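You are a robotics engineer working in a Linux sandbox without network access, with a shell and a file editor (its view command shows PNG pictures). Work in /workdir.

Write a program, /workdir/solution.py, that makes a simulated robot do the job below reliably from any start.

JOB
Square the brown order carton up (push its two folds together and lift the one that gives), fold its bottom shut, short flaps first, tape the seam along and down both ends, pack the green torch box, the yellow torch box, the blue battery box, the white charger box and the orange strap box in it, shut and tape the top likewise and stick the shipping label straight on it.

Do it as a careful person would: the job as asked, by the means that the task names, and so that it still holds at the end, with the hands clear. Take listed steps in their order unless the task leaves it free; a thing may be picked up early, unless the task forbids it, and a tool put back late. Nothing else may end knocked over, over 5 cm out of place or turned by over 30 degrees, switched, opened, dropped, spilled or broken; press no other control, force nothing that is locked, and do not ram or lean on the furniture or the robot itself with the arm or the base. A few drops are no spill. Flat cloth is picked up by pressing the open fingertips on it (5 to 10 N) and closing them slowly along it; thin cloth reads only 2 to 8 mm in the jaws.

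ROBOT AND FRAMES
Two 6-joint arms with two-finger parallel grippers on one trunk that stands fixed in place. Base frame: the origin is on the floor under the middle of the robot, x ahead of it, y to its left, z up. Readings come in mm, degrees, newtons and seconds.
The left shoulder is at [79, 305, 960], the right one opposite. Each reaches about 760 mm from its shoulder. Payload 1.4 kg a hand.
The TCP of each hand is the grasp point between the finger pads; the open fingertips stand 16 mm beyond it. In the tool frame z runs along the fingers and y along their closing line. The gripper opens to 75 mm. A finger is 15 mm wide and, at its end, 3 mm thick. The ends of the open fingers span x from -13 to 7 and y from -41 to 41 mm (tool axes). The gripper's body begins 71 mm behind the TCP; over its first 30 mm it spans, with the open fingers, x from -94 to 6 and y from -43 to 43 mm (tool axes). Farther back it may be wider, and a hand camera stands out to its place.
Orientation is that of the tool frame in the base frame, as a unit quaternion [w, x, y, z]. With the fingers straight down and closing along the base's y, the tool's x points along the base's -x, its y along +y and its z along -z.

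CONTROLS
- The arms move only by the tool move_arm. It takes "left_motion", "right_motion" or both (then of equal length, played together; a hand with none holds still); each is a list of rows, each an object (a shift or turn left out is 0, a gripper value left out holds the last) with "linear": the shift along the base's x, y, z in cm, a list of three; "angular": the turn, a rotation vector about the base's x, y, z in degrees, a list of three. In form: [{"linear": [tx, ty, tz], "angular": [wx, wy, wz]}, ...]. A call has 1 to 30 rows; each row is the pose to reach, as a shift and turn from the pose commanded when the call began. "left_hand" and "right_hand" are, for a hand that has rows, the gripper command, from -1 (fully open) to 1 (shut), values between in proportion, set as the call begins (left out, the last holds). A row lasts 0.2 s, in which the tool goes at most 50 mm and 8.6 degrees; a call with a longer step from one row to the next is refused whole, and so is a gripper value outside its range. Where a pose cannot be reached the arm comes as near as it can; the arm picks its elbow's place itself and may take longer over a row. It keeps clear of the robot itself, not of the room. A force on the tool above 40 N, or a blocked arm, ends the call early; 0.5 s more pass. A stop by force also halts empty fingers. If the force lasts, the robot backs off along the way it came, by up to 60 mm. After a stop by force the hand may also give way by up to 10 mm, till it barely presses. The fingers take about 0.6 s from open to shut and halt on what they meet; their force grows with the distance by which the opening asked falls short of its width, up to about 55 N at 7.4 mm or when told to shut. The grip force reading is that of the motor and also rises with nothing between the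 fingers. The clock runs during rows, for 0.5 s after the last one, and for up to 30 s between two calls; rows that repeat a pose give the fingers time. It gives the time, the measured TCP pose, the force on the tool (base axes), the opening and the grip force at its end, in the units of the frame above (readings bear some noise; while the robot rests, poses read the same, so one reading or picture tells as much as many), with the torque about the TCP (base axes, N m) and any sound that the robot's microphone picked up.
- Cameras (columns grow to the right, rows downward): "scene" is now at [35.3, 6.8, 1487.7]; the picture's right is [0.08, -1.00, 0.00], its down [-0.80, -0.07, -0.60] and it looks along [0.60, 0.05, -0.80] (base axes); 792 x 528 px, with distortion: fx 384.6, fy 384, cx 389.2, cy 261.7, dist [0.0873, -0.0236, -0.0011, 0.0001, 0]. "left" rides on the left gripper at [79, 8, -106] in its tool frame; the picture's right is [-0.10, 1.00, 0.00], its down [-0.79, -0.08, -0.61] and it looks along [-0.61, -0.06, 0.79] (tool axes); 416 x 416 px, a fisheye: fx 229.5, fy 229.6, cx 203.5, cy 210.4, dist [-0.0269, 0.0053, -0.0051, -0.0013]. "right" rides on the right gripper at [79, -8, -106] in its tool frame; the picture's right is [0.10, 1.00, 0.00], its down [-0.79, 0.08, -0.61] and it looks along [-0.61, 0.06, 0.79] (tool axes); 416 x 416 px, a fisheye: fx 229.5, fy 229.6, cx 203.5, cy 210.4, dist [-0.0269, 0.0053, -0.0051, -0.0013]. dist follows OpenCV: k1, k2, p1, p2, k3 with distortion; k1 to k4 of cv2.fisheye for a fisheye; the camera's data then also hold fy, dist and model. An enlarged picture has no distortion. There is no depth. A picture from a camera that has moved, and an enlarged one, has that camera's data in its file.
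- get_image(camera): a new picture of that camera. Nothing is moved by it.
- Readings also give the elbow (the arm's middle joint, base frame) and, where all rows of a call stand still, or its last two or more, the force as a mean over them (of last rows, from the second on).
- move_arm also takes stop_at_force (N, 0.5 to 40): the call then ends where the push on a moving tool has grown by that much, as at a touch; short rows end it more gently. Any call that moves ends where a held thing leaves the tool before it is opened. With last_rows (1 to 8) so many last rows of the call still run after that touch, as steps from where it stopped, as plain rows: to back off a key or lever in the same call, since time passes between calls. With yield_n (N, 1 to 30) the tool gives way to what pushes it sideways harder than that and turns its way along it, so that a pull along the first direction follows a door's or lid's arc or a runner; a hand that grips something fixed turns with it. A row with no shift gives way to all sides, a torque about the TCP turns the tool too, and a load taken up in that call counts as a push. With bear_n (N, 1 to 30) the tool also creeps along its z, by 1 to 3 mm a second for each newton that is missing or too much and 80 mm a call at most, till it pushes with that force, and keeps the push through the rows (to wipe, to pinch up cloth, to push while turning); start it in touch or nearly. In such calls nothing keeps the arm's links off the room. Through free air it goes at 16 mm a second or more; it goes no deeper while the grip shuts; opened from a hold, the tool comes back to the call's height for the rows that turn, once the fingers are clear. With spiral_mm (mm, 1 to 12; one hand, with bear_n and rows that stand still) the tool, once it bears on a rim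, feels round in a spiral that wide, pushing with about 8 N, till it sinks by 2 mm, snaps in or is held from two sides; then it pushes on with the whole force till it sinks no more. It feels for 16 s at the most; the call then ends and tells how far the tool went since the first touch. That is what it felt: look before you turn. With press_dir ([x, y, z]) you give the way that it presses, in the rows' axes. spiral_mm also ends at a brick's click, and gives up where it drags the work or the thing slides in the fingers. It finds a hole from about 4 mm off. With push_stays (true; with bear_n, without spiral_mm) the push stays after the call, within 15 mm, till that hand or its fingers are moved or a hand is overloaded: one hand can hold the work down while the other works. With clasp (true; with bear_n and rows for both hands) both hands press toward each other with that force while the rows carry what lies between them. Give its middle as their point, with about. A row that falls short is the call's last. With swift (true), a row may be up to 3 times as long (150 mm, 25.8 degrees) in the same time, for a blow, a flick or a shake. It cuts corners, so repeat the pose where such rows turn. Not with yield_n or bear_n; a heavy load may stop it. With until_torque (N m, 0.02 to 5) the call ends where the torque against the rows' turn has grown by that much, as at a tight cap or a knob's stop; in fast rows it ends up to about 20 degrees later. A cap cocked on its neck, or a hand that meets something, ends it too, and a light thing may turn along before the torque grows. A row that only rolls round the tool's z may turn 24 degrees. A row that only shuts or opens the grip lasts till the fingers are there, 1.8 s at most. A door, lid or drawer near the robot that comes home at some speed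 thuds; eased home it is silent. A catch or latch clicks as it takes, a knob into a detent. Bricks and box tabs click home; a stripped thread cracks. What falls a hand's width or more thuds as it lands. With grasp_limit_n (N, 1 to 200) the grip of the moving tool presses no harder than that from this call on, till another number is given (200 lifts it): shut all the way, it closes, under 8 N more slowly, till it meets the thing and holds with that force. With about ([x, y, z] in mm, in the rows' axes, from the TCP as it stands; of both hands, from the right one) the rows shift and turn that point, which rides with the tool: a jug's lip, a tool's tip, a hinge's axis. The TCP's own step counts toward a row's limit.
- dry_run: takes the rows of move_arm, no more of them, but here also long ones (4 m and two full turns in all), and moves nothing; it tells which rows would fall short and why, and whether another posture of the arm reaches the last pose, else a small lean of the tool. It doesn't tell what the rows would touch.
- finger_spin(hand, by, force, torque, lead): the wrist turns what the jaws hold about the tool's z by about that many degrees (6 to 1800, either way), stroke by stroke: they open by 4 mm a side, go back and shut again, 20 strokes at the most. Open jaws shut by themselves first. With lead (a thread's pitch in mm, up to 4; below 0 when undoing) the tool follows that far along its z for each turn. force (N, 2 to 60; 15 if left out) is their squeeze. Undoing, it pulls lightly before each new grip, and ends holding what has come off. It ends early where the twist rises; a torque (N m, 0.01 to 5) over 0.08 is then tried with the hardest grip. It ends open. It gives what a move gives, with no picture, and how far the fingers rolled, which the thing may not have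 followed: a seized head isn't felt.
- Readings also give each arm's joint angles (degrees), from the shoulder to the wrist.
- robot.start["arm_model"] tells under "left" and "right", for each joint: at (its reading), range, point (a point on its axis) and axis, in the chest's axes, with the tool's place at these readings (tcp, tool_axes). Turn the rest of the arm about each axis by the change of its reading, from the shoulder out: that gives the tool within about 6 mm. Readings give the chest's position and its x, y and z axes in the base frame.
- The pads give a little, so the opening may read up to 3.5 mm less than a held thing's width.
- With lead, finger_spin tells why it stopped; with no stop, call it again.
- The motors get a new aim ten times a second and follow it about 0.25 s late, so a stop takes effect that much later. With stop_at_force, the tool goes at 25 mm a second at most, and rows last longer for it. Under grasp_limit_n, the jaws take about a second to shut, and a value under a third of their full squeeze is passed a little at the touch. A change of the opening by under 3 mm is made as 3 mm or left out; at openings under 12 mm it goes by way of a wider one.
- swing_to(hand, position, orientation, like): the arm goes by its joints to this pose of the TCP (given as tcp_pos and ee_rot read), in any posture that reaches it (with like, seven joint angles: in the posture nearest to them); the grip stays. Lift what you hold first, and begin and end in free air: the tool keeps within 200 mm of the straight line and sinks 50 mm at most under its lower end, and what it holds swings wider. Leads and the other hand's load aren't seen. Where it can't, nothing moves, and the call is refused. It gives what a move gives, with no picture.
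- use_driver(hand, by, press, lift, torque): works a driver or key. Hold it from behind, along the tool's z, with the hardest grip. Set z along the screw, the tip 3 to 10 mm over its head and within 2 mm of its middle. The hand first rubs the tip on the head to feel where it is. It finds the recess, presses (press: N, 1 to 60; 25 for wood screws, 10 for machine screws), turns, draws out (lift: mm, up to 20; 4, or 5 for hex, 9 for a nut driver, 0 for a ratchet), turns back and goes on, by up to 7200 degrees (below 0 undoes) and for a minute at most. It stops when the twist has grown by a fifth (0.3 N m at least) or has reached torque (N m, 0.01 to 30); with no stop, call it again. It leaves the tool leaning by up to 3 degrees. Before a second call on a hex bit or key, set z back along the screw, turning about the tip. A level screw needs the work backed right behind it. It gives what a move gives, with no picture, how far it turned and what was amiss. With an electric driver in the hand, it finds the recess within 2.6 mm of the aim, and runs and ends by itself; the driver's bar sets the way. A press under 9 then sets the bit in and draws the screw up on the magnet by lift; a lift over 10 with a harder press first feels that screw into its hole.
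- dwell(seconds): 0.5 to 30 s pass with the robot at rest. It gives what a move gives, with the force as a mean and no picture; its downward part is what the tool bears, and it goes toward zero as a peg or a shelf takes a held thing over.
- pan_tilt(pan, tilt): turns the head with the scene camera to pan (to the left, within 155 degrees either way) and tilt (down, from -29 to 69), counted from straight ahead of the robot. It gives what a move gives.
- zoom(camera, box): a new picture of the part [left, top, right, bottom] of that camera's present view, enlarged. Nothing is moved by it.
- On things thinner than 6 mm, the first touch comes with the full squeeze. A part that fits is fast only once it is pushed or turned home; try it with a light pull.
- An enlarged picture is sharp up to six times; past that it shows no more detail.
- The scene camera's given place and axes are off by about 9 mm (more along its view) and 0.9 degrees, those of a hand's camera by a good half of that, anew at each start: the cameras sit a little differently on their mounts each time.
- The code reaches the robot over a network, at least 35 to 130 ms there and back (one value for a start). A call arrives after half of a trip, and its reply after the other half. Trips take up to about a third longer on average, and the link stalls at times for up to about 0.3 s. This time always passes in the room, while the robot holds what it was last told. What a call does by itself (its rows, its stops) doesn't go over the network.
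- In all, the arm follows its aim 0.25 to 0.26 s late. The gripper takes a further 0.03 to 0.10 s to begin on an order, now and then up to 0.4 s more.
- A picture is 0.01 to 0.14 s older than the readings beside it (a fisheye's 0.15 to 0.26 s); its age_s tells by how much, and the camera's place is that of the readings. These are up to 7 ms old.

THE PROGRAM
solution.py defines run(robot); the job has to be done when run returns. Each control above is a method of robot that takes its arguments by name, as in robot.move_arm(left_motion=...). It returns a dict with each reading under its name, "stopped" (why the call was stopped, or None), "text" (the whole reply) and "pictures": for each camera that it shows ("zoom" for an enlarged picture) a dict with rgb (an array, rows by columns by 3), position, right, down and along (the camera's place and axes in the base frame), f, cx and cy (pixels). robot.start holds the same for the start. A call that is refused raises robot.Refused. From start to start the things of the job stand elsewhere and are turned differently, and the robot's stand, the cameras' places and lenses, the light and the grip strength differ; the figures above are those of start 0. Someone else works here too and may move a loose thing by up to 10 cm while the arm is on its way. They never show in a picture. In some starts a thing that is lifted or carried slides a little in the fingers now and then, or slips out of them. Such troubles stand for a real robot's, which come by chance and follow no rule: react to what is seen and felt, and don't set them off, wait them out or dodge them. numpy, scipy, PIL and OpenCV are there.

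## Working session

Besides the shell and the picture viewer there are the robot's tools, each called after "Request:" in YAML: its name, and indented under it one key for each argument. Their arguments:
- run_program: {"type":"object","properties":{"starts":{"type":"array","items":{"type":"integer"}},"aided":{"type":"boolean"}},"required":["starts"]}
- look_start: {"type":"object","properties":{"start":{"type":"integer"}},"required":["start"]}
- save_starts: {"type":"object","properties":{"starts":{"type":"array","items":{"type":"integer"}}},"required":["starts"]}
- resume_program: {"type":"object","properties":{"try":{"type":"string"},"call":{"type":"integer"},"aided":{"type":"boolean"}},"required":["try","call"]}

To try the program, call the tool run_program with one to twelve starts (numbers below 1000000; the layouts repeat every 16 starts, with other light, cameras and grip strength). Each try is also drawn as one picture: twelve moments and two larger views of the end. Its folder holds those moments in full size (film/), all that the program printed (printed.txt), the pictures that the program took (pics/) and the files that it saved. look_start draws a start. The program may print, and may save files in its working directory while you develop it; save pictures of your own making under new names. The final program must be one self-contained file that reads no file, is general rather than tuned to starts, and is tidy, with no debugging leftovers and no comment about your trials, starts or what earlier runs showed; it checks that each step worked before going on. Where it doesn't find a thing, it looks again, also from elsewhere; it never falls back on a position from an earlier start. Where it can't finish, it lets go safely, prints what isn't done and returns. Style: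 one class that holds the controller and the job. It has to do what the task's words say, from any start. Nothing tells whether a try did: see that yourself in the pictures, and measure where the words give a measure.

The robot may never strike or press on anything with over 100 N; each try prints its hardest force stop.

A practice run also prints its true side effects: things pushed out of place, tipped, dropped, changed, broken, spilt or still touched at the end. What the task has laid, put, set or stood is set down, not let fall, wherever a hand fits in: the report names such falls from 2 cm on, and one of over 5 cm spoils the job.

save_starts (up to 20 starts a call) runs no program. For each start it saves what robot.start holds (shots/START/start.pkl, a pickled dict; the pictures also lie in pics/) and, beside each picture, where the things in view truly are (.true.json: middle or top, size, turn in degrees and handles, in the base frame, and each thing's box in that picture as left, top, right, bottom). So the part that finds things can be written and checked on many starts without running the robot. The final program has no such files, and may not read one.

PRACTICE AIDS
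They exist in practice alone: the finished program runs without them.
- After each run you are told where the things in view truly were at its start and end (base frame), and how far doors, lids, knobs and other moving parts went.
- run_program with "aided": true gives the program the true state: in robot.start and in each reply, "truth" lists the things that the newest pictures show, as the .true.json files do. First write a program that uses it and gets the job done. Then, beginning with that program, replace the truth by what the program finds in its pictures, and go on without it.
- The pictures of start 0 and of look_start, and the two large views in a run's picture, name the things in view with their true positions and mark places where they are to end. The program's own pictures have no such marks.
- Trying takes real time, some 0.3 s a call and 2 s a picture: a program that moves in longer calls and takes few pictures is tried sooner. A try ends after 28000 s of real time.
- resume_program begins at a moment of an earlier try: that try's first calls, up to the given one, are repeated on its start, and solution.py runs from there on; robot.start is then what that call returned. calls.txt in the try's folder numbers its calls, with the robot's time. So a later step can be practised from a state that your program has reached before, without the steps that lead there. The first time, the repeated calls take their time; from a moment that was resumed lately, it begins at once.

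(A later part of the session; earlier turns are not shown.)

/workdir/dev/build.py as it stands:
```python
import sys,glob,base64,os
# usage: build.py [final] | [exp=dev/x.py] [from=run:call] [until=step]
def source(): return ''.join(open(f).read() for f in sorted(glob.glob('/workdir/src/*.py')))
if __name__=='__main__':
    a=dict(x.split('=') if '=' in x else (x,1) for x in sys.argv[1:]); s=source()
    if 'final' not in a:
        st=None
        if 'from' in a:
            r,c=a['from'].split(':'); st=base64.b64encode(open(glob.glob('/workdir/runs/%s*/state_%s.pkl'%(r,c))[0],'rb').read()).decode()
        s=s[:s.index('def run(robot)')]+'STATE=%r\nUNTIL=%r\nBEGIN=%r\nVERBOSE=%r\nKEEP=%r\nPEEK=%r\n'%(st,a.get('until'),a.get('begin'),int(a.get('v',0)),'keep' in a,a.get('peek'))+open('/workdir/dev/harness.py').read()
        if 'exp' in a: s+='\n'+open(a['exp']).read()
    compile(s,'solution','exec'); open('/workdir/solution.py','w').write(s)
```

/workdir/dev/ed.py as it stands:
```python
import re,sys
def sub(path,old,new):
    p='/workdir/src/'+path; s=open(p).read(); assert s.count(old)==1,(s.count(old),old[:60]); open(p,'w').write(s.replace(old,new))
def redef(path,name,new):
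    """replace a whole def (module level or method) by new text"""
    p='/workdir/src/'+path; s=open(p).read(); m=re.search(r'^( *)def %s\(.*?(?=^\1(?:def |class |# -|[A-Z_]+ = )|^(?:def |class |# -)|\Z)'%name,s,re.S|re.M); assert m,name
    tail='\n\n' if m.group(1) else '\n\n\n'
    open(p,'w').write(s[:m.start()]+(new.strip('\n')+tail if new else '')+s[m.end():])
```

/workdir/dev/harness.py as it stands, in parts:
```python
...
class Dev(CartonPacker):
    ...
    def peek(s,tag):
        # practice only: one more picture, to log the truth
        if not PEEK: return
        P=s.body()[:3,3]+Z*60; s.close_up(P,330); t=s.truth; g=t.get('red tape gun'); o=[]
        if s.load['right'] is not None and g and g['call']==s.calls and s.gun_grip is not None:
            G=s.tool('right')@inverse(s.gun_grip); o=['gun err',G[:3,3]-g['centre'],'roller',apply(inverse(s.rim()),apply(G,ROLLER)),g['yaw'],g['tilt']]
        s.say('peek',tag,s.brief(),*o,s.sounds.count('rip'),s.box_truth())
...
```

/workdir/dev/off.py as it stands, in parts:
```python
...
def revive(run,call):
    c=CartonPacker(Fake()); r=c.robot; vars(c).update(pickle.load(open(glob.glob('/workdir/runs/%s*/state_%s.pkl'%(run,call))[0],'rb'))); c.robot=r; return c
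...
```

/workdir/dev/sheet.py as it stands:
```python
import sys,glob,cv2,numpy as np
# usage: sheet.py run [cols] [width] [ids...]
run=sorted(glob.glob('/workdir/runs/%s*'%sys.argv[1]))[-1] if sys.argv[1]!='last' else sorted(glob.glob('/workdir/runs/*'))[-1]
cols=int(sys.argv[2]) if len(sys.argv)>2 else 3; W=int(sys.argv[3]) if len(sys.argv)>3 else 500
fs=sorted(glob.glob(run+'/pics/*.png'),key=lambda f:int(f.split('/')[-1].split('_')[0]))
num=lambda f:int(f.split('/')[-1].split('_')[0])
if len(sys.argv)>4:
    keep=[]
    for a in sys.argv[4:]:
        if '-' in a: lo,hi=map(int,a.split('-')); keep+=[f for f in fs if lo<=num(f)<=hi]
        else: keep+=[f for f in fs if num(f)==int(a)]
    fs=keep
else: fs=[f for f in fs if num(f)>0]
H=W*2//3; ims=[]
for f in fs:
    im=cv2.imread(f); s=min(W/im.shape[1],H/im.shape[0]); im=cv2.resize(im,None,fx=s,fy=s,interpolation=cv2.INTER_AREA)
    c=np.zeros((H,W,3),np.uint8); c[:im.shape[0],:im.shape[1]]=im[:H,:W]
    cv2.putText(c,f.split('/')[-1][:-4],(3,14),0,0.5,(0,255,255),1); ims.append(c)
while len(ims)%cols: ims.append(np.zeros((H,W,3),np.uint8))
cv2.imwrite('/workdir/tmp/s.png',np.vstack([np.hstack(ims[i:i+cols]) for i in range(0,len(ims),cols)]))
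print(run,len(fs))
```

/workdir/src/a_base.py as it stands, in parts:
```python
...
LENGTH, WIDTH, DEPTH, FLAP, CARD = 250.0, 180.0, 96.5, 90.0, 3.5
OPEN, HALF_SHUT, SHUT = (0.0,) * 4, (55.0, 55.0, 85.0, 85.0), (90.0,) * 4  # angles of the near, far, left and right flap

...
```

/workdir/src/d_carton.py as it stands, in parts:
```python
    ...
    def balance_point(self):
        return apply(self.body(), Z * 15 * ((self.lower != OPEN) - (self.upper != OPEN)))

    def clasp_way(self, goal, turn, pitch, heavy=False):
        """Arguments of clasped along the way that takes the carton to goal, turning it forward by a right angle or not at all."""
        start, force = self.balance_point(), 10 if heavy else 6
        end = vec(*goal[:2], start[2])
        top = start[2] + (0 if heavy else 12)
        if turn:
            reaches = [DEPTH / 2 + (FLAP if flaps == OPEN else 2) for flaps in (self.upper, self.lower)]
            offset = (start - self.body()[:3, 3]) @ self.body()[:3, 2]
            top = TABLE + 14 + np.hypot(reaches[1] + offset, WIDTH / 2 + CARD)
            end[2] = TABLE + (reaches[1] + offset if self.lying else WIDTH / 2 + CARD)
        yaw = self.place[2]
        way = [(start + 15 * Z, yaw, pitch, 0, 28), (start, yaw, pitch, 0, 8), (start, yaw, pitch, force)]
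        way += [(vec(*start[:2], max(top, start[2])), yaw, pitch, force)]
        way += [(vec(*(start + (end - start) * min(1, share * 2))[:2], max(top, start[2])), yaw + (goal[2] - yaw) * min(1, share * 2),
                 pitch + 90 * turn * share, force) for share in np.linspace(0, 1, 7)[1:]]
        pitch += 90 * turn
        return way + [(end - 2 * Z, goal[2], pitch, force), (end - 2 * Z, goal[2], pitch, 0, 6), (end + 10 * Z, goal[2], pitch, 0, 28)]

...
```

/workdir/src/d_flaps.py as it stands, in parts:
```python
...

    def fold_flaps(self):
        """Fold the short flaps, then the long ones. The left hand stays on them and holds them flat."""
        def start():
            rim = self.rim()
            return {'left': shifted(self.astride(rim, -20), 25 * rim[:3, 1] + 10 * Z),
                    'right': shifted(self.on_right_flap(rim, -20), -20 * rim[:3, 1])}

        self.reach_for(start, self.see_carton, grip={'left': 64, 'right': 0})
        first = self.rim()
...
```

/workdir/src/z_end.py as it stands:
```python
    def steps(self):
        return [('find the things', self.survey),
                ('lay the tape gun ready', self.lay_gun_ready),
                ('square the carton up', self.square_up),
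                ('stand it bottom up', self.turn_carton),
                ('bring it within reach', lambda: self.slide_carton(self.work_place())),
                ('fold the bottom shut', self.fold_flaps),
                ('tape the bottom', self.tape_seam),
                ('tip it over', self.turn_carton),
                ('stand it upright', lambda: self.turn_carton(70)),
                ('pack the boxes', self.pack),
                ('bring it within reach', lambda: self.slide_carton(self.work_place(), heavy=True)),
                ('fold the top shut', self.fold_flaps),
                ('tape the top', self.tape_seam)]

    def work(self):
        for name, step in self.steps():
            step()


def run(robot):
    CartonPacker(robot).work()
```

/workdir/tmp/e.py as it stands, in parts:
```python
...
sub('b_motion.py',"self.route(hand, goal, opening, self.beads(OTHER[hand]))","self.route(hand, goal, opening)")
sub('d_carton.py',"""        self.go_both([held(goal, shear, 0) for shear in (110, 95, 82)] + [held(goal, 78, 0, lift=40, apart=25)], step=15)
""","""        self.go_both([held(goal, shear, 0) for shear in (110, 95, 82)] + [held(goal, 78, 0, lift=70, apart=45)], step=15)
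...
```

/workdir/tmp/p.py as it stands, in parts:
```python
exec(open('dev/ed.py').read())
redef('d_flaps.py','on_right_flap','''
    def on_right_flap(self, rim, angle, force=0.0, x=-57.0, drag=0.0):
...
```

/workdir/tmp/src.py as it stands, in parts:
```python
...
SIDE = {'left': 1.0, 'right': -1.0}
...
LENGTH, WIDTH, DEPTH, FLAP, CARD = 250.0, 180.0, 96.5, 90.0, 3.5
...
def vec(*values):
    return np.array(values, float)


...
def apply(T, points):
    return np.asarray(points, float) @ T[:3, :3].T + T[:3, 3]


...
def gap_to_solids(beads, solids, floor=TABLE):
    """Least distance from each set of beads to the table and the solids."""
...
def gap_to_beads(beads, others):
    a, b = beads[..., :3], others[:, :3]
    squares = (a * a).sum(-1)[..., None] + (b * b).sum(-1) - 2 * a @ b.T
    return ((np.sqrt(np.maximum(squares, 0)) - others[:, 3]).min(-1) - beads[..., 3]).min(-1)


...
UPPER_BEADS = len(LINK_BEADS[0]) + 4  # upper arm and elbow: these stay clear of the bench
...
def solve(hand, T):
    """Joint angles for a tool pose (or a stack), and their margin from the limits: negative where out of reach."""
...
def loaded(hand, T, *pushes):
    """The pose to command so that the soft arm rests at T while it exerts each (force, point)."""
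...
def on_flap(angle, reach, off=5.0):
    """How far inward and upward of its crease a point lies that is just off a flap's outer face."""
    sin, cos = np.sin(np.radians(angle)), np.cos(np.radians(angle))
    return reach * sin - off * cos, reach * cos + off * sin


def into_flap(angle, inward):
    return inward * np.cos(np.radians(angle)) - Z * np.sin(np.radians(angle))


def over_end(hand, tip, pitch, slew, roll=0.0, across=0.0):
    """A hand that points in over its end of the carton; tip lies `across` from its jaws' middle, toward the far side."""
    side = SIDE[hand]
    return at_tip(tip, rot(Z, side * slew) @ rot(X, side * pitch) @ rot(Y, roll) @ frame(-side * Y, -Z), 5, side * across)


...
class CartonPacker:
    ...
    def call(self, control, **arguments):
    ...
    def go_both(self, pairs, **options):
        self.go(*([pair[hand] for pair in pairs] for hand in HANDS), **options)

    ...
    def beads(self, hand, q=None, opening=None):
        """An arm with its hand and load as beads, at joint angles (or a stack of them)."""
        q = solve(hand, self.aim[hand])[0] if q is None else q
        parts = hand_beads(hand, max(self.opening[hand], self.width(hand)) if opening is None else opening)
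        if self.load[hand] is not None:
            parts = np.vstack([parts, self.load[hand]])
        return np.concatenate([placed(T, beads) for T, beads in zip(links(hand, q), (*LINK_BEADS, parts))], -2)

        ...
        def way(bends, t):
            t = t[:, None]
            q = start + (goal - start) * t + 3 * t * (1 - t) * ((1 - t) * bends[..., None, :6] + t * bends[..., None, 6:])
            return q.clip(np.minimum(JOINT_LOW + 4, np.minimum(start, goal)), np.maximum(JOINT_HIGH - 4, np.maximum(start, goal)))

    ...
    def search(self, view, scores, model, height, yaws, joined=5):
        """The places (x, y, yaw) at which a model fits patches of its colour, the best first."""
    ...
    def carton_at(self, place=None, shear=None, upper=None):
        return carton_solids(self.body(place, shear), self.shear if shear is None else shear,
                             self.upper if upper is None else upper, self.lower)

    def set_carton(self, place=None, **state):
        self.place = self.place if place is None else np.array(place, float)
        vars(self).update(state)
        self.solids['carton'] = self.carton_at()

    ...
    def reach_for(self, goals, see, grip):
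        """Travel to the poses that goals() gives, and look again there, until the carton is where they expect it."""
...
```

View /workdir/tmp/s.png

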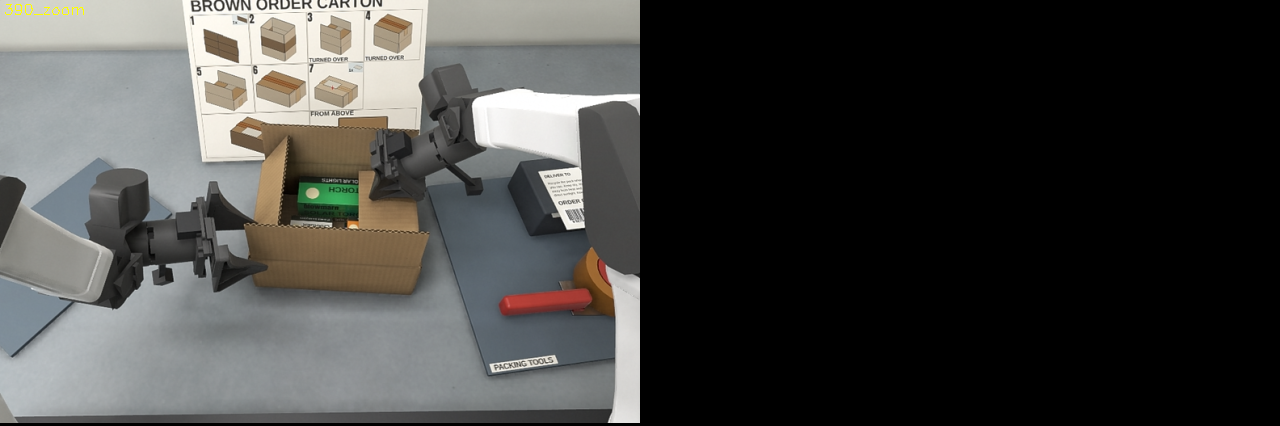

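```bash
cd /workdir && grep -E "^#[0-9]+ (zoom|get_image)" runs/085_start9/log.txt | head -4 | cut -c1-260; grep -E "^#[0-9]+ (zoom|get_image)" runs/084_start9/log.txt | head -4| cut -c1-260;  grep -E "^#[0-9]+ (zoom|get_image)" runs/083_start9/log.txt | tail -3| cut -c1-260; python3 dev/sheet.py 085 2 790 385 387
```

```text
#333 zoom close_up:765<locate:818 (([534.0, 5.0, 790.0], -89.0, 90), 'ktf 2.2 kw 90.4 ftf -0.1 lbf 89.7 ltf 0 lw 89.6 rbf 89.7 rtf -0 rw 89.6')
#335 zoom close_up:765<peek:1603 (([550.0, -24.0, 790.0], -94.0, 90), 'ktf 2.2 kw 90.4 fbf 90 ftf -0.1 lbf 89.7 ltf 2 lw 89.6 rbf 89.7 rtf 46.8 rw 89.6')
#337 zoom close_up:765<peek:1603 (([551.0, -27.0, 790.0], -94.0, 90), 'ktf 2.3 kw 90.4 fbf 90 ftf -0.1 lbf 89.7 ltf 32 lw 89.6 rbf 89.7 rtf 94.7 rw 89.6')
#339 zoom close_up:765<peek:1603 (([569.0, -32.0, 785.0], -95.0, 66), 'ktf 5.4 kw 92.2 fbf 90 ftf -0.1 ltf 46.4 lw 87.8 rbf 89.7 rtf 105.9 rw 87.9')
#326 zoom close_up:765<locate:818 (([464.0, 41.0, 790.0], -87.0, 90), 'fbf 90 lbf 89.7 ltf 0 lw 89.6 rbf 89.7 rtf -0 rw 89.6')
#330 zoom close_up:765<locate:818 (([534.0, 5.0, 790.0], -89.0, 90), 'fbf 90 lbf 89.7 ltf 0 lw 89.6 rbf 89.7 rtf -0 rw 89.6')
#333 zoom close_up:765<locate:818 (([534.0, 5.0, 790.0], -89.0, 90), 'ktf 2.2 kw 90.4 lbf 89.7 ltf 0 lw 89.6 rbf 89.7 rtf -0 rw 89.6')
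#335 zoom close_up:765<peek:1602 (([549.0, -25.0, 790.0], -93.0, 90), 'ktf 2.2 kw 90.4 ftf -0.1 ltf 2 lw 89.6 rbf 89.7 rtf 48.1 rw 89.6')
#312 zoom close_up:765<peek:1599 (([464.0, 41.0, 790.0], -87.0, 90), 'kbf 90 ktf 2.2 kw 90.4 ftf -0.2 ltf 0 rbf 89.7 rtf -0 rw 89.6')
#317 zoom close_up:765<peek:1599 (([464.0, 41.0, 790.0], -87.0, 90), 'kbf 90 ktf 2.2 kw 90.4 fbf 90 lbf 89.7 rbf 89.7 rtf -0 rw 89.6')
#322 zoom close_up:765<locate:818 (([464.0, 41.0, 790.0], -87.0, 90), 'kbf 90 kw 90.4 fbf 90 ftf -0.2 rbf 89.7 rtf -0 rw 89.6')
/workdir/runs/085_start9 2
```

View /workdir/tmp/s.png

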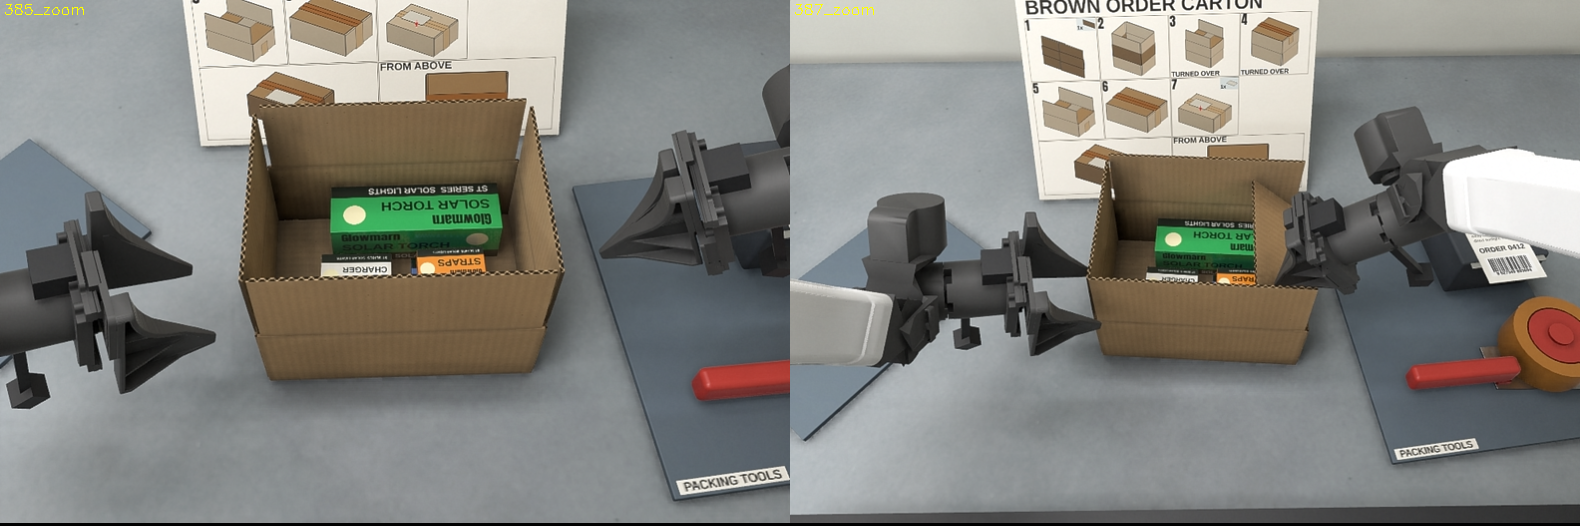

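```bash
cd /workdir && for r in 077 078 079 080 081 082 083; do echo $r; grep -E "^#[0-9]+ (zoom|get_image|STEP)" runs/${r}_start9/log.txt | python3 -c "
import sys,re
last=None
for l in sys.stdin:
    if 'STEP' in l: print(l.strip()); continue
    m=re.search(r'ktf (\S+?)[ \x27]',l)
    if m and m.group(1)!=last: last=m.group(1); print(l.strip()[:200])
"; done
```

```text
077
#92 STEP 5 fold the bottom shut t=163
#116 STEP 6 tape the bottom t=205
#133 zoom close_up:722<peek:1357 (([348.0, -4.0, 879.0], -89.0, 91), 'kbf 90.3 ktf 12.4 kw 90.4 fbf 90.3 lbf 90 ltf 0 lw 89.6')
#135 zoom close_up:722<peek:1357 (([348.0, -4.0, 879.0], -89.0, 91), 'kbf 90.2 ktf 12.3 kw 90.4 fbf 90.3 lbf 90 ltf 0 lw 89.6')
#155 zoom close_up:722<peek:1357 (([346.0, -5.0, 879.0], -90.0, 90), 'kbf 90 ktf 6.4 kw 90.4 fbf 90.2 ftf 2.6 lbf 90 lw 89.6')
078
#162 STEP 7 tip it over t=311
079
080
#162 STEP 7 tip it over t=311
#170 STEP 8 stand it upright t=335
#178 STEP 9 pack the boxes t=357
081
#204 zoom close_up:757<locate:806 (([470.0, 38.0, 790.0], -88.0, 90), 'kbf 89.9 ktf 4.8 kw 90.4 fbf 90.1 rbf 89.8 rtf -0 rw 89.6')
082
#179 get_image overview:749 (([470.0, 38.0, 790.0], -88.0, 90), 'ktf 4.8 kw 90.4 fbf 90.1 ftf 0.8 lbf 89.8 ltf 0 lw 89.6 rbf 89.8 rtf -0 rw 89.6')
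#179 STEP 9 pack the boxes t=357
#199 zoom close_up:765<peek:1579 (([474.0, 39.0, 790.0], -86.0, 90), 'ktf 4.7 kw 90.4 fbf 90 ftf -1.3 lbf 89.8 rbf 89.8 rtf -0 rw 89.6')
#229 zoom close_up:765<peek:1579 (([474.0, 39.0, 790.0], -86.0, 90), 'ktf 2.2 kw 90.4 fbf 90 lbf 89.7 lw 89.6 rbf 89.7 rtf -0 rw 89.6')
#232 zoom close_up:765<peek:1579 (([469.0, 40.0, 790.0], -86.0, 90), 'ktf 1.8 kw 90.4 fbf 90 ftf -1.3 lbf 89.7 ltf 0 rbf 89.7 rtf -0 rw 89.6')
#238 zoom close_up:765<peek:1579 (([469.0, 40.0, 790.0], -86.0, 90), 'ktf 2.2 kw 90.4 fbf 90 ftf -1.3 lbf 89.7 lw 89.6 rbf 89.7 rtf -0 rw 89.6')
#245 zoom close_up:765<locate:818 (([474.0, 42.0, 790.0], -84.0, 90), 'ktf 2.3 kw 90.4 fbf 90 ftf -1.2 lbf 89.7 rbf 89.7 rtf -0 rw 89.6')
#267 zoom close_up:765<locate:818 (([18.0, 599.0, 1031.0], 57.0, 92), 'ktf 2.4 kw 90.4 fbf 89.9 ftf -1.2 lbf 89.7 ltf -0 lw 89.6 rbf 89.7 rtf -1.4 rw 89.6')
#280 zoom close_up:765<locate:818 (None, 'ktf 2.6 kw 90.4 ftf -1 ltf -0 lw 89.6 rtf -1.4 rw 89.6')
083
#179 get_image overview:749 (([470.0, 38.0, 790.0], -88.0, 90), 'ktf 4.8 kw 90.4 fbf 90.1 ftf 0.8 lbf 89.8 ltf 0 lw 89.6 rbf 89.8 rtf -0 rw 89.6')
#179 STEP 9 pack the boxes t=357
#233 zoom close_up:765<peek:1599 (([471.0, 38.0, 790.0], -88.0, 90), 'ktf 2.1 kw 90.4 fbf 90 lbf 89.7 lw 89.6 rbf 89.7 rtf -0 rw 89.6')
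#236 zoom close_up:765<peek:1599 (([464.0, 41.0, 790.0], -87.0, 90), 'ktf 1.9 kw 90.4 fbf 90 ftf -0.2 lbf 89.7 ltf 0 rbf 89.7 rtf -0 rw 89.6')
#242 zoom close_up:765<peek:1599 (([464.0, 41.0, 790.0], -87.0, 90), 'ktf 2.2 kw 90.4 fbf 90 ftf -0.2 lbf 89.7 lw 89.6 rbf 89.7 rtf -0 rw 89.6')grep: runs/079_start9/log.txt: No such file or directory
```

```bash
cd /workdir
python3 - <<'E'
import sys; sys.path.insert(0,'dev')
from ed import *
f='d_flaps.py'
sub(f,"""    def fold_flaps(self):""","""    def spread_flaps(self):
        \"\"\"Bend the long flaps outward for a moment: one that leans in would bar the short flaps' way.\"\"\"
        def inside(angle, force=0.0, rise=0.0):
            rim, pair = self.rim(), {}
            inward, up = on_flap(angle, 68, -5)
            for hand, side in SIDE.items():
                tip = vec(side * (inward - WIDTH / 2), 0, up + rise)
                T = rim @ over_end(hand, tip, 55, 12 - 14 * side)
                pair[hand] = loaded(hand, T, (-force * rim[:3, :3] @ into_flap(angle, side * X), apply(rim, tip)))
            return pair

        self.reach_for(lambda: inside(18, rise=55), self.see_carton, grip={'left': 0, 'right': 0})
        self.go_both([inside(*stage) for stage in ((18, 0), (0, 0), (-20, 2.5), (-SPREAD, 4))], step=12, rest=HOLD)
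        self.go_both([inside(-10), inside(8, rise=55)], step=15)

    def fold_flaps(self):""")
E
cat > dev/e42.py <<'E'
SPREAD,HOLD=35,6
def main(c):
    global SPREAD,HOLD
    c.spread_flaps()
    SPREAD,HOLD=50,6
    c.spread_flaps()
E
cat > tmp/t7.py <<'E'
exec(open('/workdir/dev/off.py').read())
c=revive('084',330)
for yc,xc in ((0,450),(50,450),(0,470)):
  c.set_carton((xc,yc,2))
  rim=c.rim()
  for angle,force,rise in ((18,0,55),(18,0,0),(0,0,0),(-35,4,0),(-50,4,0)):
    inward, up = on_flap(angle, 68, -5); B={}
    o=[]
    for hand, side in SIDE.items():
        tip = vec(side * (inward - WIDTH / 2), 0, up + rise)
        T = rim @ over_end(hand, tip, 55, 12 - 14 * side)
        T = loaded(hand, T, (-force * rim[:3, :3] @ into_flap(angle, side * X), apply(rim, tip)))
        q,m=solve(hand,T); B[hand]=c.beads(hand,q,0); o+=[q.round(),round(m),round(gap_to_solids(B[hand][UPPER_BEADS:],c.carton_at()[6:]))]
    print(angle,*o,gap_to_beads(B['left'],B['right']).round())
E
python3 tmp/t7.py
```

```text
18 [ 36.  23.  81.  54.  62. -48.] 34 73 [ 30.  46.  45.  59.  70. -31.] 14 72 28.0
18 [ 36.  24.  92.  42.  62. -48.] 46 19 [ 30.  44.  61.  45.  70. -31.] 30 17 28.0
0 [ 38.  20.  96.  40.  63. -46.] 48 24 [ 29.  50.  49.  52.  70. -32.] 17 22 44.0
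-35 [ 43.  15. 108.  38.  63. -41.] 50 31 [ 26.  71.  14.  65.  71. -35.] 0 6 91.0
-50 [ 44.  14. 112.  34.  64. -40.] 54 37 [ 26.  72.  14.  66.  68. -34.] -11 -2 97.0
18 [ 30.  18.  88.  55.  60. -55.] 33 73 [ 34.  63.  14.  73.  73. -27.] 0 71 27.0
18 [ 30.  19.  98.  43.  60. -55.] 45 19 [ 34.  53.  46.  50.  73. -27.] 14 17 28.0
0 [ 32.  15. 103.  42.  61. -53.] 46 24 [ 33.  64.  24.  62.  72. -28.] 1 22 49.0
-35 [ 36.   9. 115.  40.  61. -48.] 48 32 [ 31.  71.  14.  65.  71. -30.] -20 8 96.0
-50 [ 38.   8. 119.  36.  62. -46.] 52 38 [ 30.  72.  14.  64.  71. -30.] -25 0 110.0
18 [ 35.  27.  75.  56.  62. -50.] 32 73 [ 29.  56.  27.  68.  70. -32.] 2 72 28.0
18 [ 35.  28.  86.  44.  62. -50.] 44 19 [ 29.  50.  51.  50.  70. -32.] 19 17 28.0
0 [ 36.  24.  91.  43.  62. -48.] 45 24 [ 28.  59.  33.  60.  69. -33.] 5 22 44.0
-35 [ 41.  18. 103.  40.  62. -43.] 48 31 [ 26.  71.  14.  68.  68. -35.] -17 7 86.0
-50 [ 42.  17. 108.  36.  63. -42.] 52 37 [ 25.  72.  14.  66.  68. -35.] -23 -2 94.0
```

```bash
cd /workdir && cat > tmp/t7.py <<'E'
exec(open('/workdir/dev/off.py').read())
c=revive('084',330)
for yc,xc in ((0,450),(50,450),(0,470)):
  c.set_carton((xc,yc,2))
  rim=c.rim()
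  for angle,force,rise in ((10,0,50),(10,0,0),(-35,4,0),(-50,4,0)):
    inward, up = on_flap(angle, 68, -5); B={}
    o=[]
    for hand, side in SIDE.items():
        tip = vec(side * (WIDTH / 2-inward), 45, up + rise)
        T = rim @ over_end(hand, tip, 47, 15 + 17 * side)
        T = loaded(hand, T, (-force * rim[:3, :3] @ into_flap(angle, -side * X), apply(rim, tip)))
        q,m=solve(hand,T); B[hand]=c.beads(hand,q,0); o+=[q.round(),round(m),round(gap_to_solids(B[hand][UPPER_BEADS:],c.carton_at()[6:]))]
    print(angle,*o,gap_to_beads(B['left'],B['right']).round())
E
python3 tmp/t7.py
```

```text
10 [ 23.  30.  76.  36.  68. -25.] 52 64 [ 38.  23.  84.  45.  56. -47.] 43 52 45.0
10 [ 23.  31.  85.  25.  68. -25.] 63 29 [ 38.  25.  93.  34.  56. -47.] 54 7 45.0
-35 [ 20.  44.  67.  30.  69. -28.] 39 30 [ 44.  17. 108.  30.  56. -41.] 54 23 117.0
-50 [ 20.  48.  63.  32.  69. -28.] 33 20 [ 45.  16. 113.  26.  58. -40.] 56 33 135.0
10 [ 17.  26.  81.  37.  65. -30.] 51 64 [ 43.  30.  74.  45.  58. -42.] 43 52 45.0
10 [ 17.  28.  90.  26.  65. -30.] 62 29 [ 43.  31.  84.  34.  58. -42.] 54 7 45.0
-35 [ 15.  41.  73.  29.  66. -33.] 47 30 [ 49.  24.  99.  30.  59. -36.] 57 22 115.0
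-50 [ 14.  45.  69.  31.  65. -33.] 41 20 [ 50.  23. 104.  26.  60. -35.] 58 33 126.0
10 [ 23.  35.  69.  39.  68. -26.] 41 64 [ 37.  27.  78.  48.  55. -49.] 40 52 45.0
10 [ 23.  36.  78.  28.  68. -26.] 56 29 [ 37.  29.  88.  37.  55. -49.] 51 7 45.0
-35 [ 19.  50.  58.  34.  69. -29.] 26 30 [ 42.  20. 104.  33.  55. -43.] 53 23 117.0
-50 [ 19.  54.  52.  37.  68. -29.] 20 19 [ 43.  19. 109.  28.  57. -42.] 55 34 132.0
```

```bash
cd /workdir && python3 - <<'E'
import sys; sys.path.insert(0,'dev')
from ed import *
f='d_flaps.py'
sub(f,"""                tip = vec(side * (inward - WIDTH / 2), 0, up + rise)
                T = rim @ over_end(hand, tip, 55, 12 - 14 * side)
                pair[hand] = loaded(hand, T, (-force * rim[:3, :3] @ into_flap(angle, side * X), apply(rim, tip)))""",
"""                tip = vec(side * (WIDTH / 2 - inward), 30, up + rise)
                T = rim @ over_end(hand, tip, 52 - 3 * side, 15 + 17 * side)
                pair[hand] = loaded(hand, T, (-force * rim[:3, :3] @ into_flap(angle, -side * X), apply(rim, tip)))""")
sub(f,"inside(18, rise=55)","inside(12, rise=55)")
sub(f,"((18, 0), (0, 0), (-20, 2.5)","((12, 0), (0, 0), (-20, 2.5)")
E
cat > dev/e42.py <<'E'
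SPREAD,HOLD=35,6
def main(c):
    global SPREAD,HOLD
    c.spread_flaps(); c.call('dwell',seconds=5); c.peek('later')
    SPREAD,HOLD=50,6
    c.spread_flaps(); c.call('dwell',seconds=5); c.peek('later')
E
python3 dev/build.py from=084:330 peek=spread_flaps exp=dev/e42.py
```

```text
(no output)
```

Request:
resume_program:
  try: "084_start9"
  call: 330
  aided: true

```text
start 9: the program ran to its end; ended at 653 s after 20 calls; force stops 0; side effects: none; picture: runs/086_start9/film.png
truly, at the start (base frame, mm): brown order carton middle [399.0, 126.0, 742.0], turned -87.0 degrees; green torch box middle [551.0, 375.0, 776.0], turned -128.0 degrees; brown order carton inside top [357.0, 124.0, 833.0], turned -87.0 degrees; yellow torch box middle [480.0, 431.0, 776.0], turned -128.0 degrees; blue battery box middle [450.0, 521.0, 759.0], turned -128.0 degrees; white charger box middle [385.0, 440.0, 765.0], turned -128.0 degrees; orange strap box middle [363.0, 524.0, 760.0], turned -128.0 degrees; shipping label middle [488.0, -412.0, 823.0], turned -83.0 degrees; brown order carton back bottom flap middle [314.0, -58.0, 752.0], turned to 0.0 degrees (shut 90.0, open 0.0); brown order carton front bottom flap middle [305.0, 122.0, 742.0], turned to 0.0 degrees (shut 90.0, open 0.0); brown order carton back wall middle [407.0, -54.0, 752.0], turned to 178.0 degrees (shut 90.0, open 0.0); brown order carton left bottom flap middle [308.0, 157.0, 749.0], turned to 0.0 degrees (shut 90.0, open 0.0); order board middle [457.0, 449.0, 744.0], turned -128.0 degrees; brown order carton left wall middle [397.0, 161.0, 749.0], turned to 2.0 degrees (shut 90.0, open 0.0); brown order carton back top flap middle [501.0, -49.0, 752.0], turned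 to 0.0 degrees (shut 90.0, open 0.0); brown order carton left top flap middle [487.0, 165.0, 749.0], turned to 0.0 degrees (shut 90.0, open 0.0)
truly, at the end (base frame, mm): brown order carton middle [534.0, 5.0, 790.0], turned -89.0 degrees; green torch box middle [505.0, -17.0, 775.0], turned 91.0 degrees; brown order carton inside top [442.0, 3.0, 748.0], turned -89.0 degrees; yellow torch box middle [380.0, -7.0, 775.0], turned 91.0 degrees; blue battery box middle [443.0, -48.0, 758.0], turned 90.0 degrees; white charger box middle [444.0, 43.0, 764.0], turned 90.0 degrees; orange strap box middle [444.0, -51.0, 781.0], turned 92.0 degrees; shipping label middle [488.0, -412.0, 823.0], turned -83.0 degrees; brown order carton back top flap middle [344.0, 1.0, 883.0], turned to -7.7 degrees (shut 90.0, open 0.0); brown order carton front top flap middle [548.0, 5.0, 882.0], turned to -17.9 degrees (shut 90.0, open 0.0); brown order carton left top flap middle [440.0, 130.0, 880.0], turned to 0.0 degrees (shut 90.0, open 0.0); brown order carton back wall middle [351.0, 1.0, 790.0], turned to 90.4 degrees (shut 90.0, open 0.0); brown order carton right top flap middle [445.0, -124.0, 880.0], turned to -0.0 degrees (shut 90.0, open 0.0); brown order carton left wall middle [440.0, 130.0, 790.0], turned to 89.6 degrees (shut 90.0, open 0.0); brown order carton front bottom flap middle [489.0, 4.0, 742.0], turned to 90.0 degrees (shut 90.0, open 0.0); brown order carton back bottom flap middle [396.0, 1.0, 742.0], turned to 90.0 degrees (shut 90.0, open 0.0)
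truly, parts that move: brown order carton back bottom flap turns from 90 (shut) to 0 (open) degrees: 0 at the start, 0 to 90 on the way, 90 at the end; brown order carton front bottom flap turns from 90 (shut) to 0 (open) degrees: 0 at the start, 0 to 90 on the way, 90 at the end; brown order carton back wall turns from 90 (shut) to 0 (open) degrees: 178 at the start, 90.4 to 178 on the way, 90.4 at the end; brown order carton left bottom flap turns from 90 (shut) to 0 (open) degrees: 0 at the start, 0 to 89.7 on the way, 89.7 at the end; brown order carton left wall turns from 90 (shut) to 0 (open) degrees: 2 at the start, 2 to 89.6 on the way, 89.6 at the end; brown order carton back top flap turns from 90 (shut) to 0 (open) degrees: 0 at the start, -21 to 2.2 on the way, -7.7 at the end; brown order carton left top flap turns from 90 (shut) to 0 (open) degrees: 0 at the start, 0 to 0 on the way, 0 at the end; brown order carton right wall turns from 90 (shut) to 0 (open) degrees: 89.6 at the start, 89.6 to 89.6 on the way, 89.6 at the end
#348 END step 11 t=650 cpu=3
```

```bash
cd /workdir && grep -vE "zoom|get_image" runs/086_start9/log.txt | cut -c1-190
```

```text
#331 travel:729<reach_for:997 l p [513.3  40.4 975. ] lag [ 0.1 -0.6 -0.9] F [-3.3  0.7 -0.9] w 0.0 q [ 25  32  71  40  70 -24]
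#332 travel:729<reach_for:997 r p [375.4  26.3 976.1] lag [ 0.1 -0.6 -1.5] F [-3.7 -3.4 -2.2] w 0.0 q [ 40  26  76  55  62 -48]
#333 see_carton [446.8   1.8   1. ] 90.0 ('err', array([ 4.3, -1.2,  0. ]), -0.2, 89.6)
#334 spread_flaps:1194<main:1678 l p [561.8  39.2 914.9] lag [21.1  9.5 -7. ] F [-5.8  1.   2.8] w 0.0 q [ 23  46  61  38  68 -27]
#334 spread_flaps:1194<main:1678 r p [333.6  22.8 916.9] lag [-40.2  -8.9 -17.8] F [ 5.1 -1.2  3.3] w 0.0 q [ 44  18 102  34  66 -43]
#335 peek spread_flaps:1194<main:1678 (([534.0, 5.0, 790.0], -89.0, 90), 'ktf -16.5 kw 90.4 fbf 90 ftf -25.3 lbf 89.7 ltf 0 lw 89.6 rtf -0') 12 g [ 62.5 -20.4 775. ] y0 t0 y [-62.5 -10.4 775
#336 spread_flaps:1195<main:1678 l p [519.3  38.9 970.8] lag [-1.  -0.1  4.5] F [-4.3  2.  -2. ] w 0.0 q [ 25  34  68  41  69 -25]
#336 spread_flaps:1195<main:1678 r p [370.3  25.  976.5] lag [ 0.6  0.5 -0.6] F [-0.6 -0.6 -0.8] w 0.0 q [ 40  24  78  54  63 -47]
#337 peek spread_flaps:1195<main:1678 (([534.0, 5.0, 790.0], -89.0, 90), 'ktf -4.3 kw 90.4 fbf 90 ftf -10.3 lbf 89.7 ltf 0 lw 89.6 rtf -0 rw 89.6') 12 g [ 63. -20. 775.] y0 t0 b [  1. -51. 7
#339 peek later (([534.0, 5.0, 790.0], -89.0, 90), 'ktf -4.3 kw 90.4 fbf 90 ftf -10.3 lbf 89.7 ltf 0 lw 89.6 rtf -0 rw 89.6') 12 g [ 63. -20. 775.] y0 t0 b [  1. -51. 758.] y0 t0 w [  2.  40
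#340 travel:729<reach_for:997 l p [514.2  39.3 974.7] lag [-0.7 -0.7 -0.6] F [ 0.6 -0.7  0.7] w 0.0 q [ 26  32  71  40  70 -25]
#341 travel:729<reach_for:997 r p [374.8  24.2 976.8] lag [ 0.8  1.3 -2.1] F [-3.3 -1.7 -0.6] w 0.0 q [ 40  25  77  55  63 -47]
#342 see_carton [446.8   1.8   1. ] 90.0 ('err', array([ 4.8, -1.2,  0. ]), 0.1, 89.6)
#343 spread_flaps:1194<main:1680 l p [577.4  41.6 907.2] lag [ 11.5   8.1 -18.6] F [-5.5  1.5  4.6] w 0.0 q [ 22  49  57  39  68 -27]
#343 spread_flaps:1194<main:1680 r p [328.9  24.5 911.5] lag [-46.4 -13.1 -25.4] F [ 5.5 -1.8  4.7] w 0.0 q [ 45  16 106  29  68 -42]
#344 peek spread_flaps:1194<main:1680 (([534.0, 5.0, 790.0], -89.0, 90), 'ktf -21 kw 90.4 fbf 90 ftf -38.8 lbf 89.7 ltf 0 lw 89.6 rtf -0') 12 g [ 62.5 -20.4 775. ] y0 t0 y [-62.5 -10.4 775. 
#345 spread_flaps:1195<main:1680 l p [518.5  39.2 970.9] lag [-0.3 -0.5  4.4] F [-0.6 -0.5  0. ] w 0.0 q [ 25  34  69  41  70 -25]
#345 spread_flaps:1195<main:1680 r p [370.3  25.  976.4] lag [ 0.6  0.5 -0.5] F [-1.6  0.1 -0.4] w 0.0 q [ 40  25  78  55  63 -47]
#346 peek spread_flaps:1195<main:1680 (([534.0, 5.0, 790.0], -89.0, 90), 'ktf -7.7 kw 90.4 fbf 90 ftf -17.9 lbf 89.7 ltf 0 lw 89.6 rtf -0') 12 g [ 62.5 -20.4 775. ] y0 t0 y [-62.5 -10.4 775.
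#348 peek later (([534.0, 5.0, 790.0], -89.0, 90), 'ktf -7.7 kw 90.4 fbf 90 ftf -17.9 lbf 89.7 ltf 0 lw 89.6 rtf -0') 12 g [ 62.5 -20.4 775. ] y0 t0 y [-62.5 -10.4 775. ] y0 t0 b [  0.5 -51.
#348 END step 11 t=650 cpu=3
```

```bash
cd /workdir && python3 - <<'E'
import sys; sys.path.insert(0,'dev')
from ed import *
f='d_flaps.py'
sub(f,"((12, 0), (0, 0), (-20, 2.5), (-SPREAD, 4))], step=12, rest=HOLD)","((12, 0), (0, 0), (-8, 3.5), (-17, 5.3))], step=12, rest=5)")
sub(f,"""inside(8, rise=55)], step=15)""","""inside(8, rise=55)], step=15)
        self.set_carton(upper=SPLAYED)""")
sub('a_base.py',"OPEN, HALF_SHUT, SHUT = (0.0,) * 4, (55.0, 55.0, 85.0, 85.0), (90.0,) * 4  # angles of the near, far, left and right flap",
"OPEN, SHUT = (0.0,) * 4, (90.0,) * 4  # angles of the near, far, left and right flap\nSPLAYED, HALF_SHUT = (-6.0, -6.0, 0.0, 0.0), (55.0, 55.0, 85.0, 85.0)")
sub('d_carton.py',"((self.lower != OPEN) - (self.upper != OPEN))","((self.lower == SHUT) - (self.upper == SHUT))")
sub('d_carton.py',"(FLAP if flaps == OPEN else 2)","(2 if flaps == SHUT else FLAP)")
sub('z_end.py',"""                ('fold the top shut', self.fold_flaps),""","""                ('spread the long flaps', self.spread_flaps),
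                ('fold the top shut', self.fold_flaps),""")
E
python3 dev/build.py from=084:330 peek=spread_flaps,fold_flaps,roll keep
```

```text
(no output)
```

Request:
resume_program:
  try: "084_start9"
  call: 330
  aided: true

```text
start 9: the program ran to its end; ended at 655 s after 33 calls; force stops 0; side effects: od carton back top is still touched; od carton right top is still touched; od carton left top is still touched; picture: runs/087_start9/film.png
truly, at the start (base frame, mm): brown order carton middle [399.0, 126.0, 742.0], turned -87.0 degrees; green torch box middle [551.0, 375.0, 776.0], turned -128.0 degrees; brown order carton inside top [357.0, 124.0, 833.0], turned -87.0 degrees; yellow torch box middle [480.0, 431.0, 776.0], turned -128.0 degrees; blue battery box middle [450.0, 521.0, 759.0], turned -128.0 degrees; white charger box middle [385.0, 440.0, 765.0], turned -128.0 degrees; orange strap box middle [363.0, 524.0, 760.0], turned -128.0 degrees; shipping label middle [488.0, -412.0, 823.0], turned -83.0 degrees; brown order carton back bottom flap middle [314.0, -58.0, 752.0], turned to 0.0 degrees (shut 90.0, open 0.0); brown order carton front bottom flap middle [305.0, 122.0, 742.0], turned to 0.0 degrees (shut 90.0, open 0.0); brown order carton back wall middle [407.0, -54.0, 752.0], turned to 178.0 degrees (shut 90.0, open 0.0); brown order carton left bottom flap middle [308.0, 157.0, 749.0], turned to 0.0 degrees (shut 90.0, open 0.0); order board middle [457.0, 449.0, 744.0], turned -128.0 degrees; brown order carton left wall middle [397.0, 161.0, 749.0], turned to 2.0 degrees (shut 90.0, open 0.0); brown order carton back top flap middle [501.0, -49.0, 752.0], turned to 0.0 degrees (shut 90.0, open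 0.0); brown order carton left top flap middle [487.0, 165.0, 749.0], turned to 0.0 degrees (shut 90.0, open 0.0)
truly, at the end (base frame, mm): brown order carton middle [534.0, 5.0, 790.0], turned -89.0 degrees; green torch box middle [505.0, -17.0, 775.0], turned 91.0 degrees; shipping label middle [488.0, -412.0, 823.0], turned -83.0 degrees; brown order carton right top flap middle [444.0, -78.0, 836.0], turned to 88.1 degrees (shut 90.0, open 0.0); brown order carton left top flap middle [441.0, 84.0, 836.0], turned to 87.7 degrees (shut 90.0, open 0.0); brown order carton right wall middle [445.0, -124.0, 790.0], turned to 89.6 degrees (shut 90.0, open 0.0); brown order carton back top flap middle [389.0, 1.0, 863.0], turned to 56.7 degrees (shut 90.0, open 0.0); brown order carton left wall middle [440.0, 130.0, 790.0], turned to 89.6 degrees (shut 90.0, open 0.0); brown order carton front top flap middle [537.0, 5.0, 884.0], turned to -3.1 degrees (shut 90.0, open 0.0); brown order carton right bottom flap middle [444.0, -78.0, 745.0], turned to 89.7 degrees (shut 90.0, open 0.0); brown order carton back wall middle [351.0, 1.0, 790.0], turned to 90.4 degrees (shut 90.0, open 0.0); carton leaflet middle [736.0, 21.0, 873.0], turned -89.0 degrees; packing tools board middle [416.0, -350.0, 744.0], turned -83.0 degrees; label feeder middle [514.0, -409.0, 785.0], turned -83.0 degrees; red tape gun middle [353.0, -420.0, 777.0], turned -85.0 degrees; order board middle [457.0, 449.0, 744.0], turned -128.0 degrees
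truly, parts that move: brown order carton back bottom flap turns from 90 (shut) to 0 (open) degrees: 0 at the start, 0 to 0 on the way, 0 at the end; brown order carton front bottom flap turns from 90 (shut) to 0 (open) degrees: 0 at the start, 0 to 90 on the way, 90 at the end; brown order carton back wall turns from 90 (shut) to 0 (open) degrees: 178 at the start, 90.4 to 178 on the way, 90.4 at the end; brown order carton left bottom flap turns from 90 (shut) to 0 (open) degrees: 0 at the start, 0 to 89.7 on the way, 89.7 at the end; brown order carton left wall turns from 90 (shut) to 0 (open) degrees: 2 at the start, 2 to 89.6 on the way, 89.6 at the end; brown order carton back top flap turns from 90 (shut) to 0 (open) degrees: 0 at the start, -12.3 to 56.7 on the way, 56.7 at the end; brown order carton left top flap turns from 90 (shut) to 0 (open) degrees: 0 at the start, 0 to 87.7 on the way, 87.7 at the end; brown order carton right wall turns from 90 (shut) to 0 (open) degrees: 89.6 at the start, 89.6 to 89.6 on the way, 89.6 at the end
#363 FAILED RuntimeError('the carton is not to be seen') locate:828<see_carton:861<wrapped:1664<fold_flaps:1216<go:1655<work:1574
#363 END step 12 t=654 cpu=7
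```

```bash
cd /workdir; grep -vE "zoom|get_image" runs/087_start9/log.txt | sed -E "s/<(main|go):[0-9]+//; s/ g \[.*//; s/(kw|lw|rw|fbf|kbf|lbf|rbf) [-0-9.]+ ?//g" | cut -c1-210
```

```text
#330 STEP 11 spread the long flaps t=612
#331 travel:730<reach_for:998 l p [513.9  41.3 974.4] lag [-0.6 -1.5 -0.4] F [-0.4 -0.6  0.1] w 0.0 q [ 25  32  72  40  70 -24]
#332 travel:730<reach_for:998 r p [375.6  25.5 976. ] lag [-0.1  0.2 -1.4] F [-2.8 -1.4 -0.6] w 0.0 q [ 40  26  77  55  62 -48]
#333 see_carton [446.7   1.7   1.1] 90.0 ('err', array([ 4.2, -1.3,  0. ]), -0.0, 89.6)
#334 spread_flaps:1195 l p [549.1  39.7 920.2] lag [28.2  9.2  8.1] F [-6.4  1.4  0.9] w 0.0 q [ 24  41  69  33  70 -26]
#334 spread_flaps:1195 r p [339.1  22.  918.5] lag [-36.9  -7.4 -10.6] F [6.8 0.5 2.1] w 0.0 q [ 43  21  96  40  63 -44]
#335 peek spread_flaps:1195 (([534.0, 5.0, 790.0], -89.0, 90), 'ktf -12.3 ftf -15.4 ltf 0 rtf -0') 12
#336 spread_flaps:1196 l p [518.2  38.6 970.5] lag [-0.1  0.2  4.8] F [ 0.4 -0.2 -0.1] w 0.0 q [ 25  34  69  41  70 -25]
#336 spread_flaps:1196 r p [369.9  24.2 976.5] lag [ 0.9  0.9 -0.6] F [-0.3 -0.6 -1.3] w 0.0 q [ 40  24  78  54  63 -47]
#337 peek spread_flaps:1196 (([534.0, 5.0, 790.0], -89.0, 90), 'ktf -1.6 ftf -3.2 ltf 0 rtf -0 ') 12
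#337 STEP 12 fold the top shut t=626
#338 travel:730<reach_for:998 l p [348.5 173.5 899.3] lag [-0.9 -1.3  0.5] F [0.1 0.  0.1] w 64.3 q [ -3  -1 154 -21  24 -39]
#339 travel:730<reach_for:998 r p [ 392.3 -180.   898.7] lag [ 0.5  0.7 -2. ] F [0.2 0.2 0. ] w 0.0 q [ -2  21 113  49  25 -93]
#340 see_carton [446.9   2.7   1.6] 90.0 ('err', array([ 4.4, -0.3,  0. ]), 0.5, 89.6)
#341 fold_flaps:1210 l p [350.6 102.6 881.7] lag [ -4.3  -0.8 -10.6] F [-1.6  3.5  5. ] w 64.3 q [ 10  12 146 -26  22 -38]
#341 fold_flaps:1210 r p [ 393.3 -105.8  885.6] lag [-8.3 11.9 -2.8] F [-0.2 -4.9  2.1] w 0.0 q [ 16  17 115  28  42 -64]
#342 peek fold_flaps:1210 (([534.0, 5.0, 790.0], -89.0, 90), 'ktf -1.6 ftf -3.2 ltf 41.8 rtf 35 ') 12
#343 fold_flaps:1211 l p [363.1  92.1 844.9] lag [-18.6   6.3 -23.8] F [-0.1  1.1  5.5] w 64.3 q [ 12  22 146 -39  26 -35]
#343 fold_flaps:1211 r p [487.4 -86.1 850.6] lag [-12.1  -8.9 -22.7] F [-0.1 -0.4  4.5] w 0.0 q [ 16  37  93  29  45 -65]
#344 peek fold_flaps:1211 (([534.0, 5.0, 790.0], -89.0, 90), 'ktf -1.6 ftf -3.2 ltf 85.9 rtf 86.6 ') 12
#345 fold_flaps:1214 l p [404.   87.1 865.6] lag [  1.9   9.9 -44. ] F [-5.1  1.  11.4] w 47.0 q [  8  38 115  -2  21  41]
#346 peek fold_flaps:1214 (([534.0, 5.0, 790.0], -89.0, 90), 'ktf 56.7 ftf -3.2 ltf 87.7 rtf 88.1 ') 12
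#363 FAILED RuntimeError('the carton is not to be seen') locate:828<see_carton:861<wrapped:1664<fold_flaps:1216<work:1574
#363 END step 12 t=654 cpu=7
```

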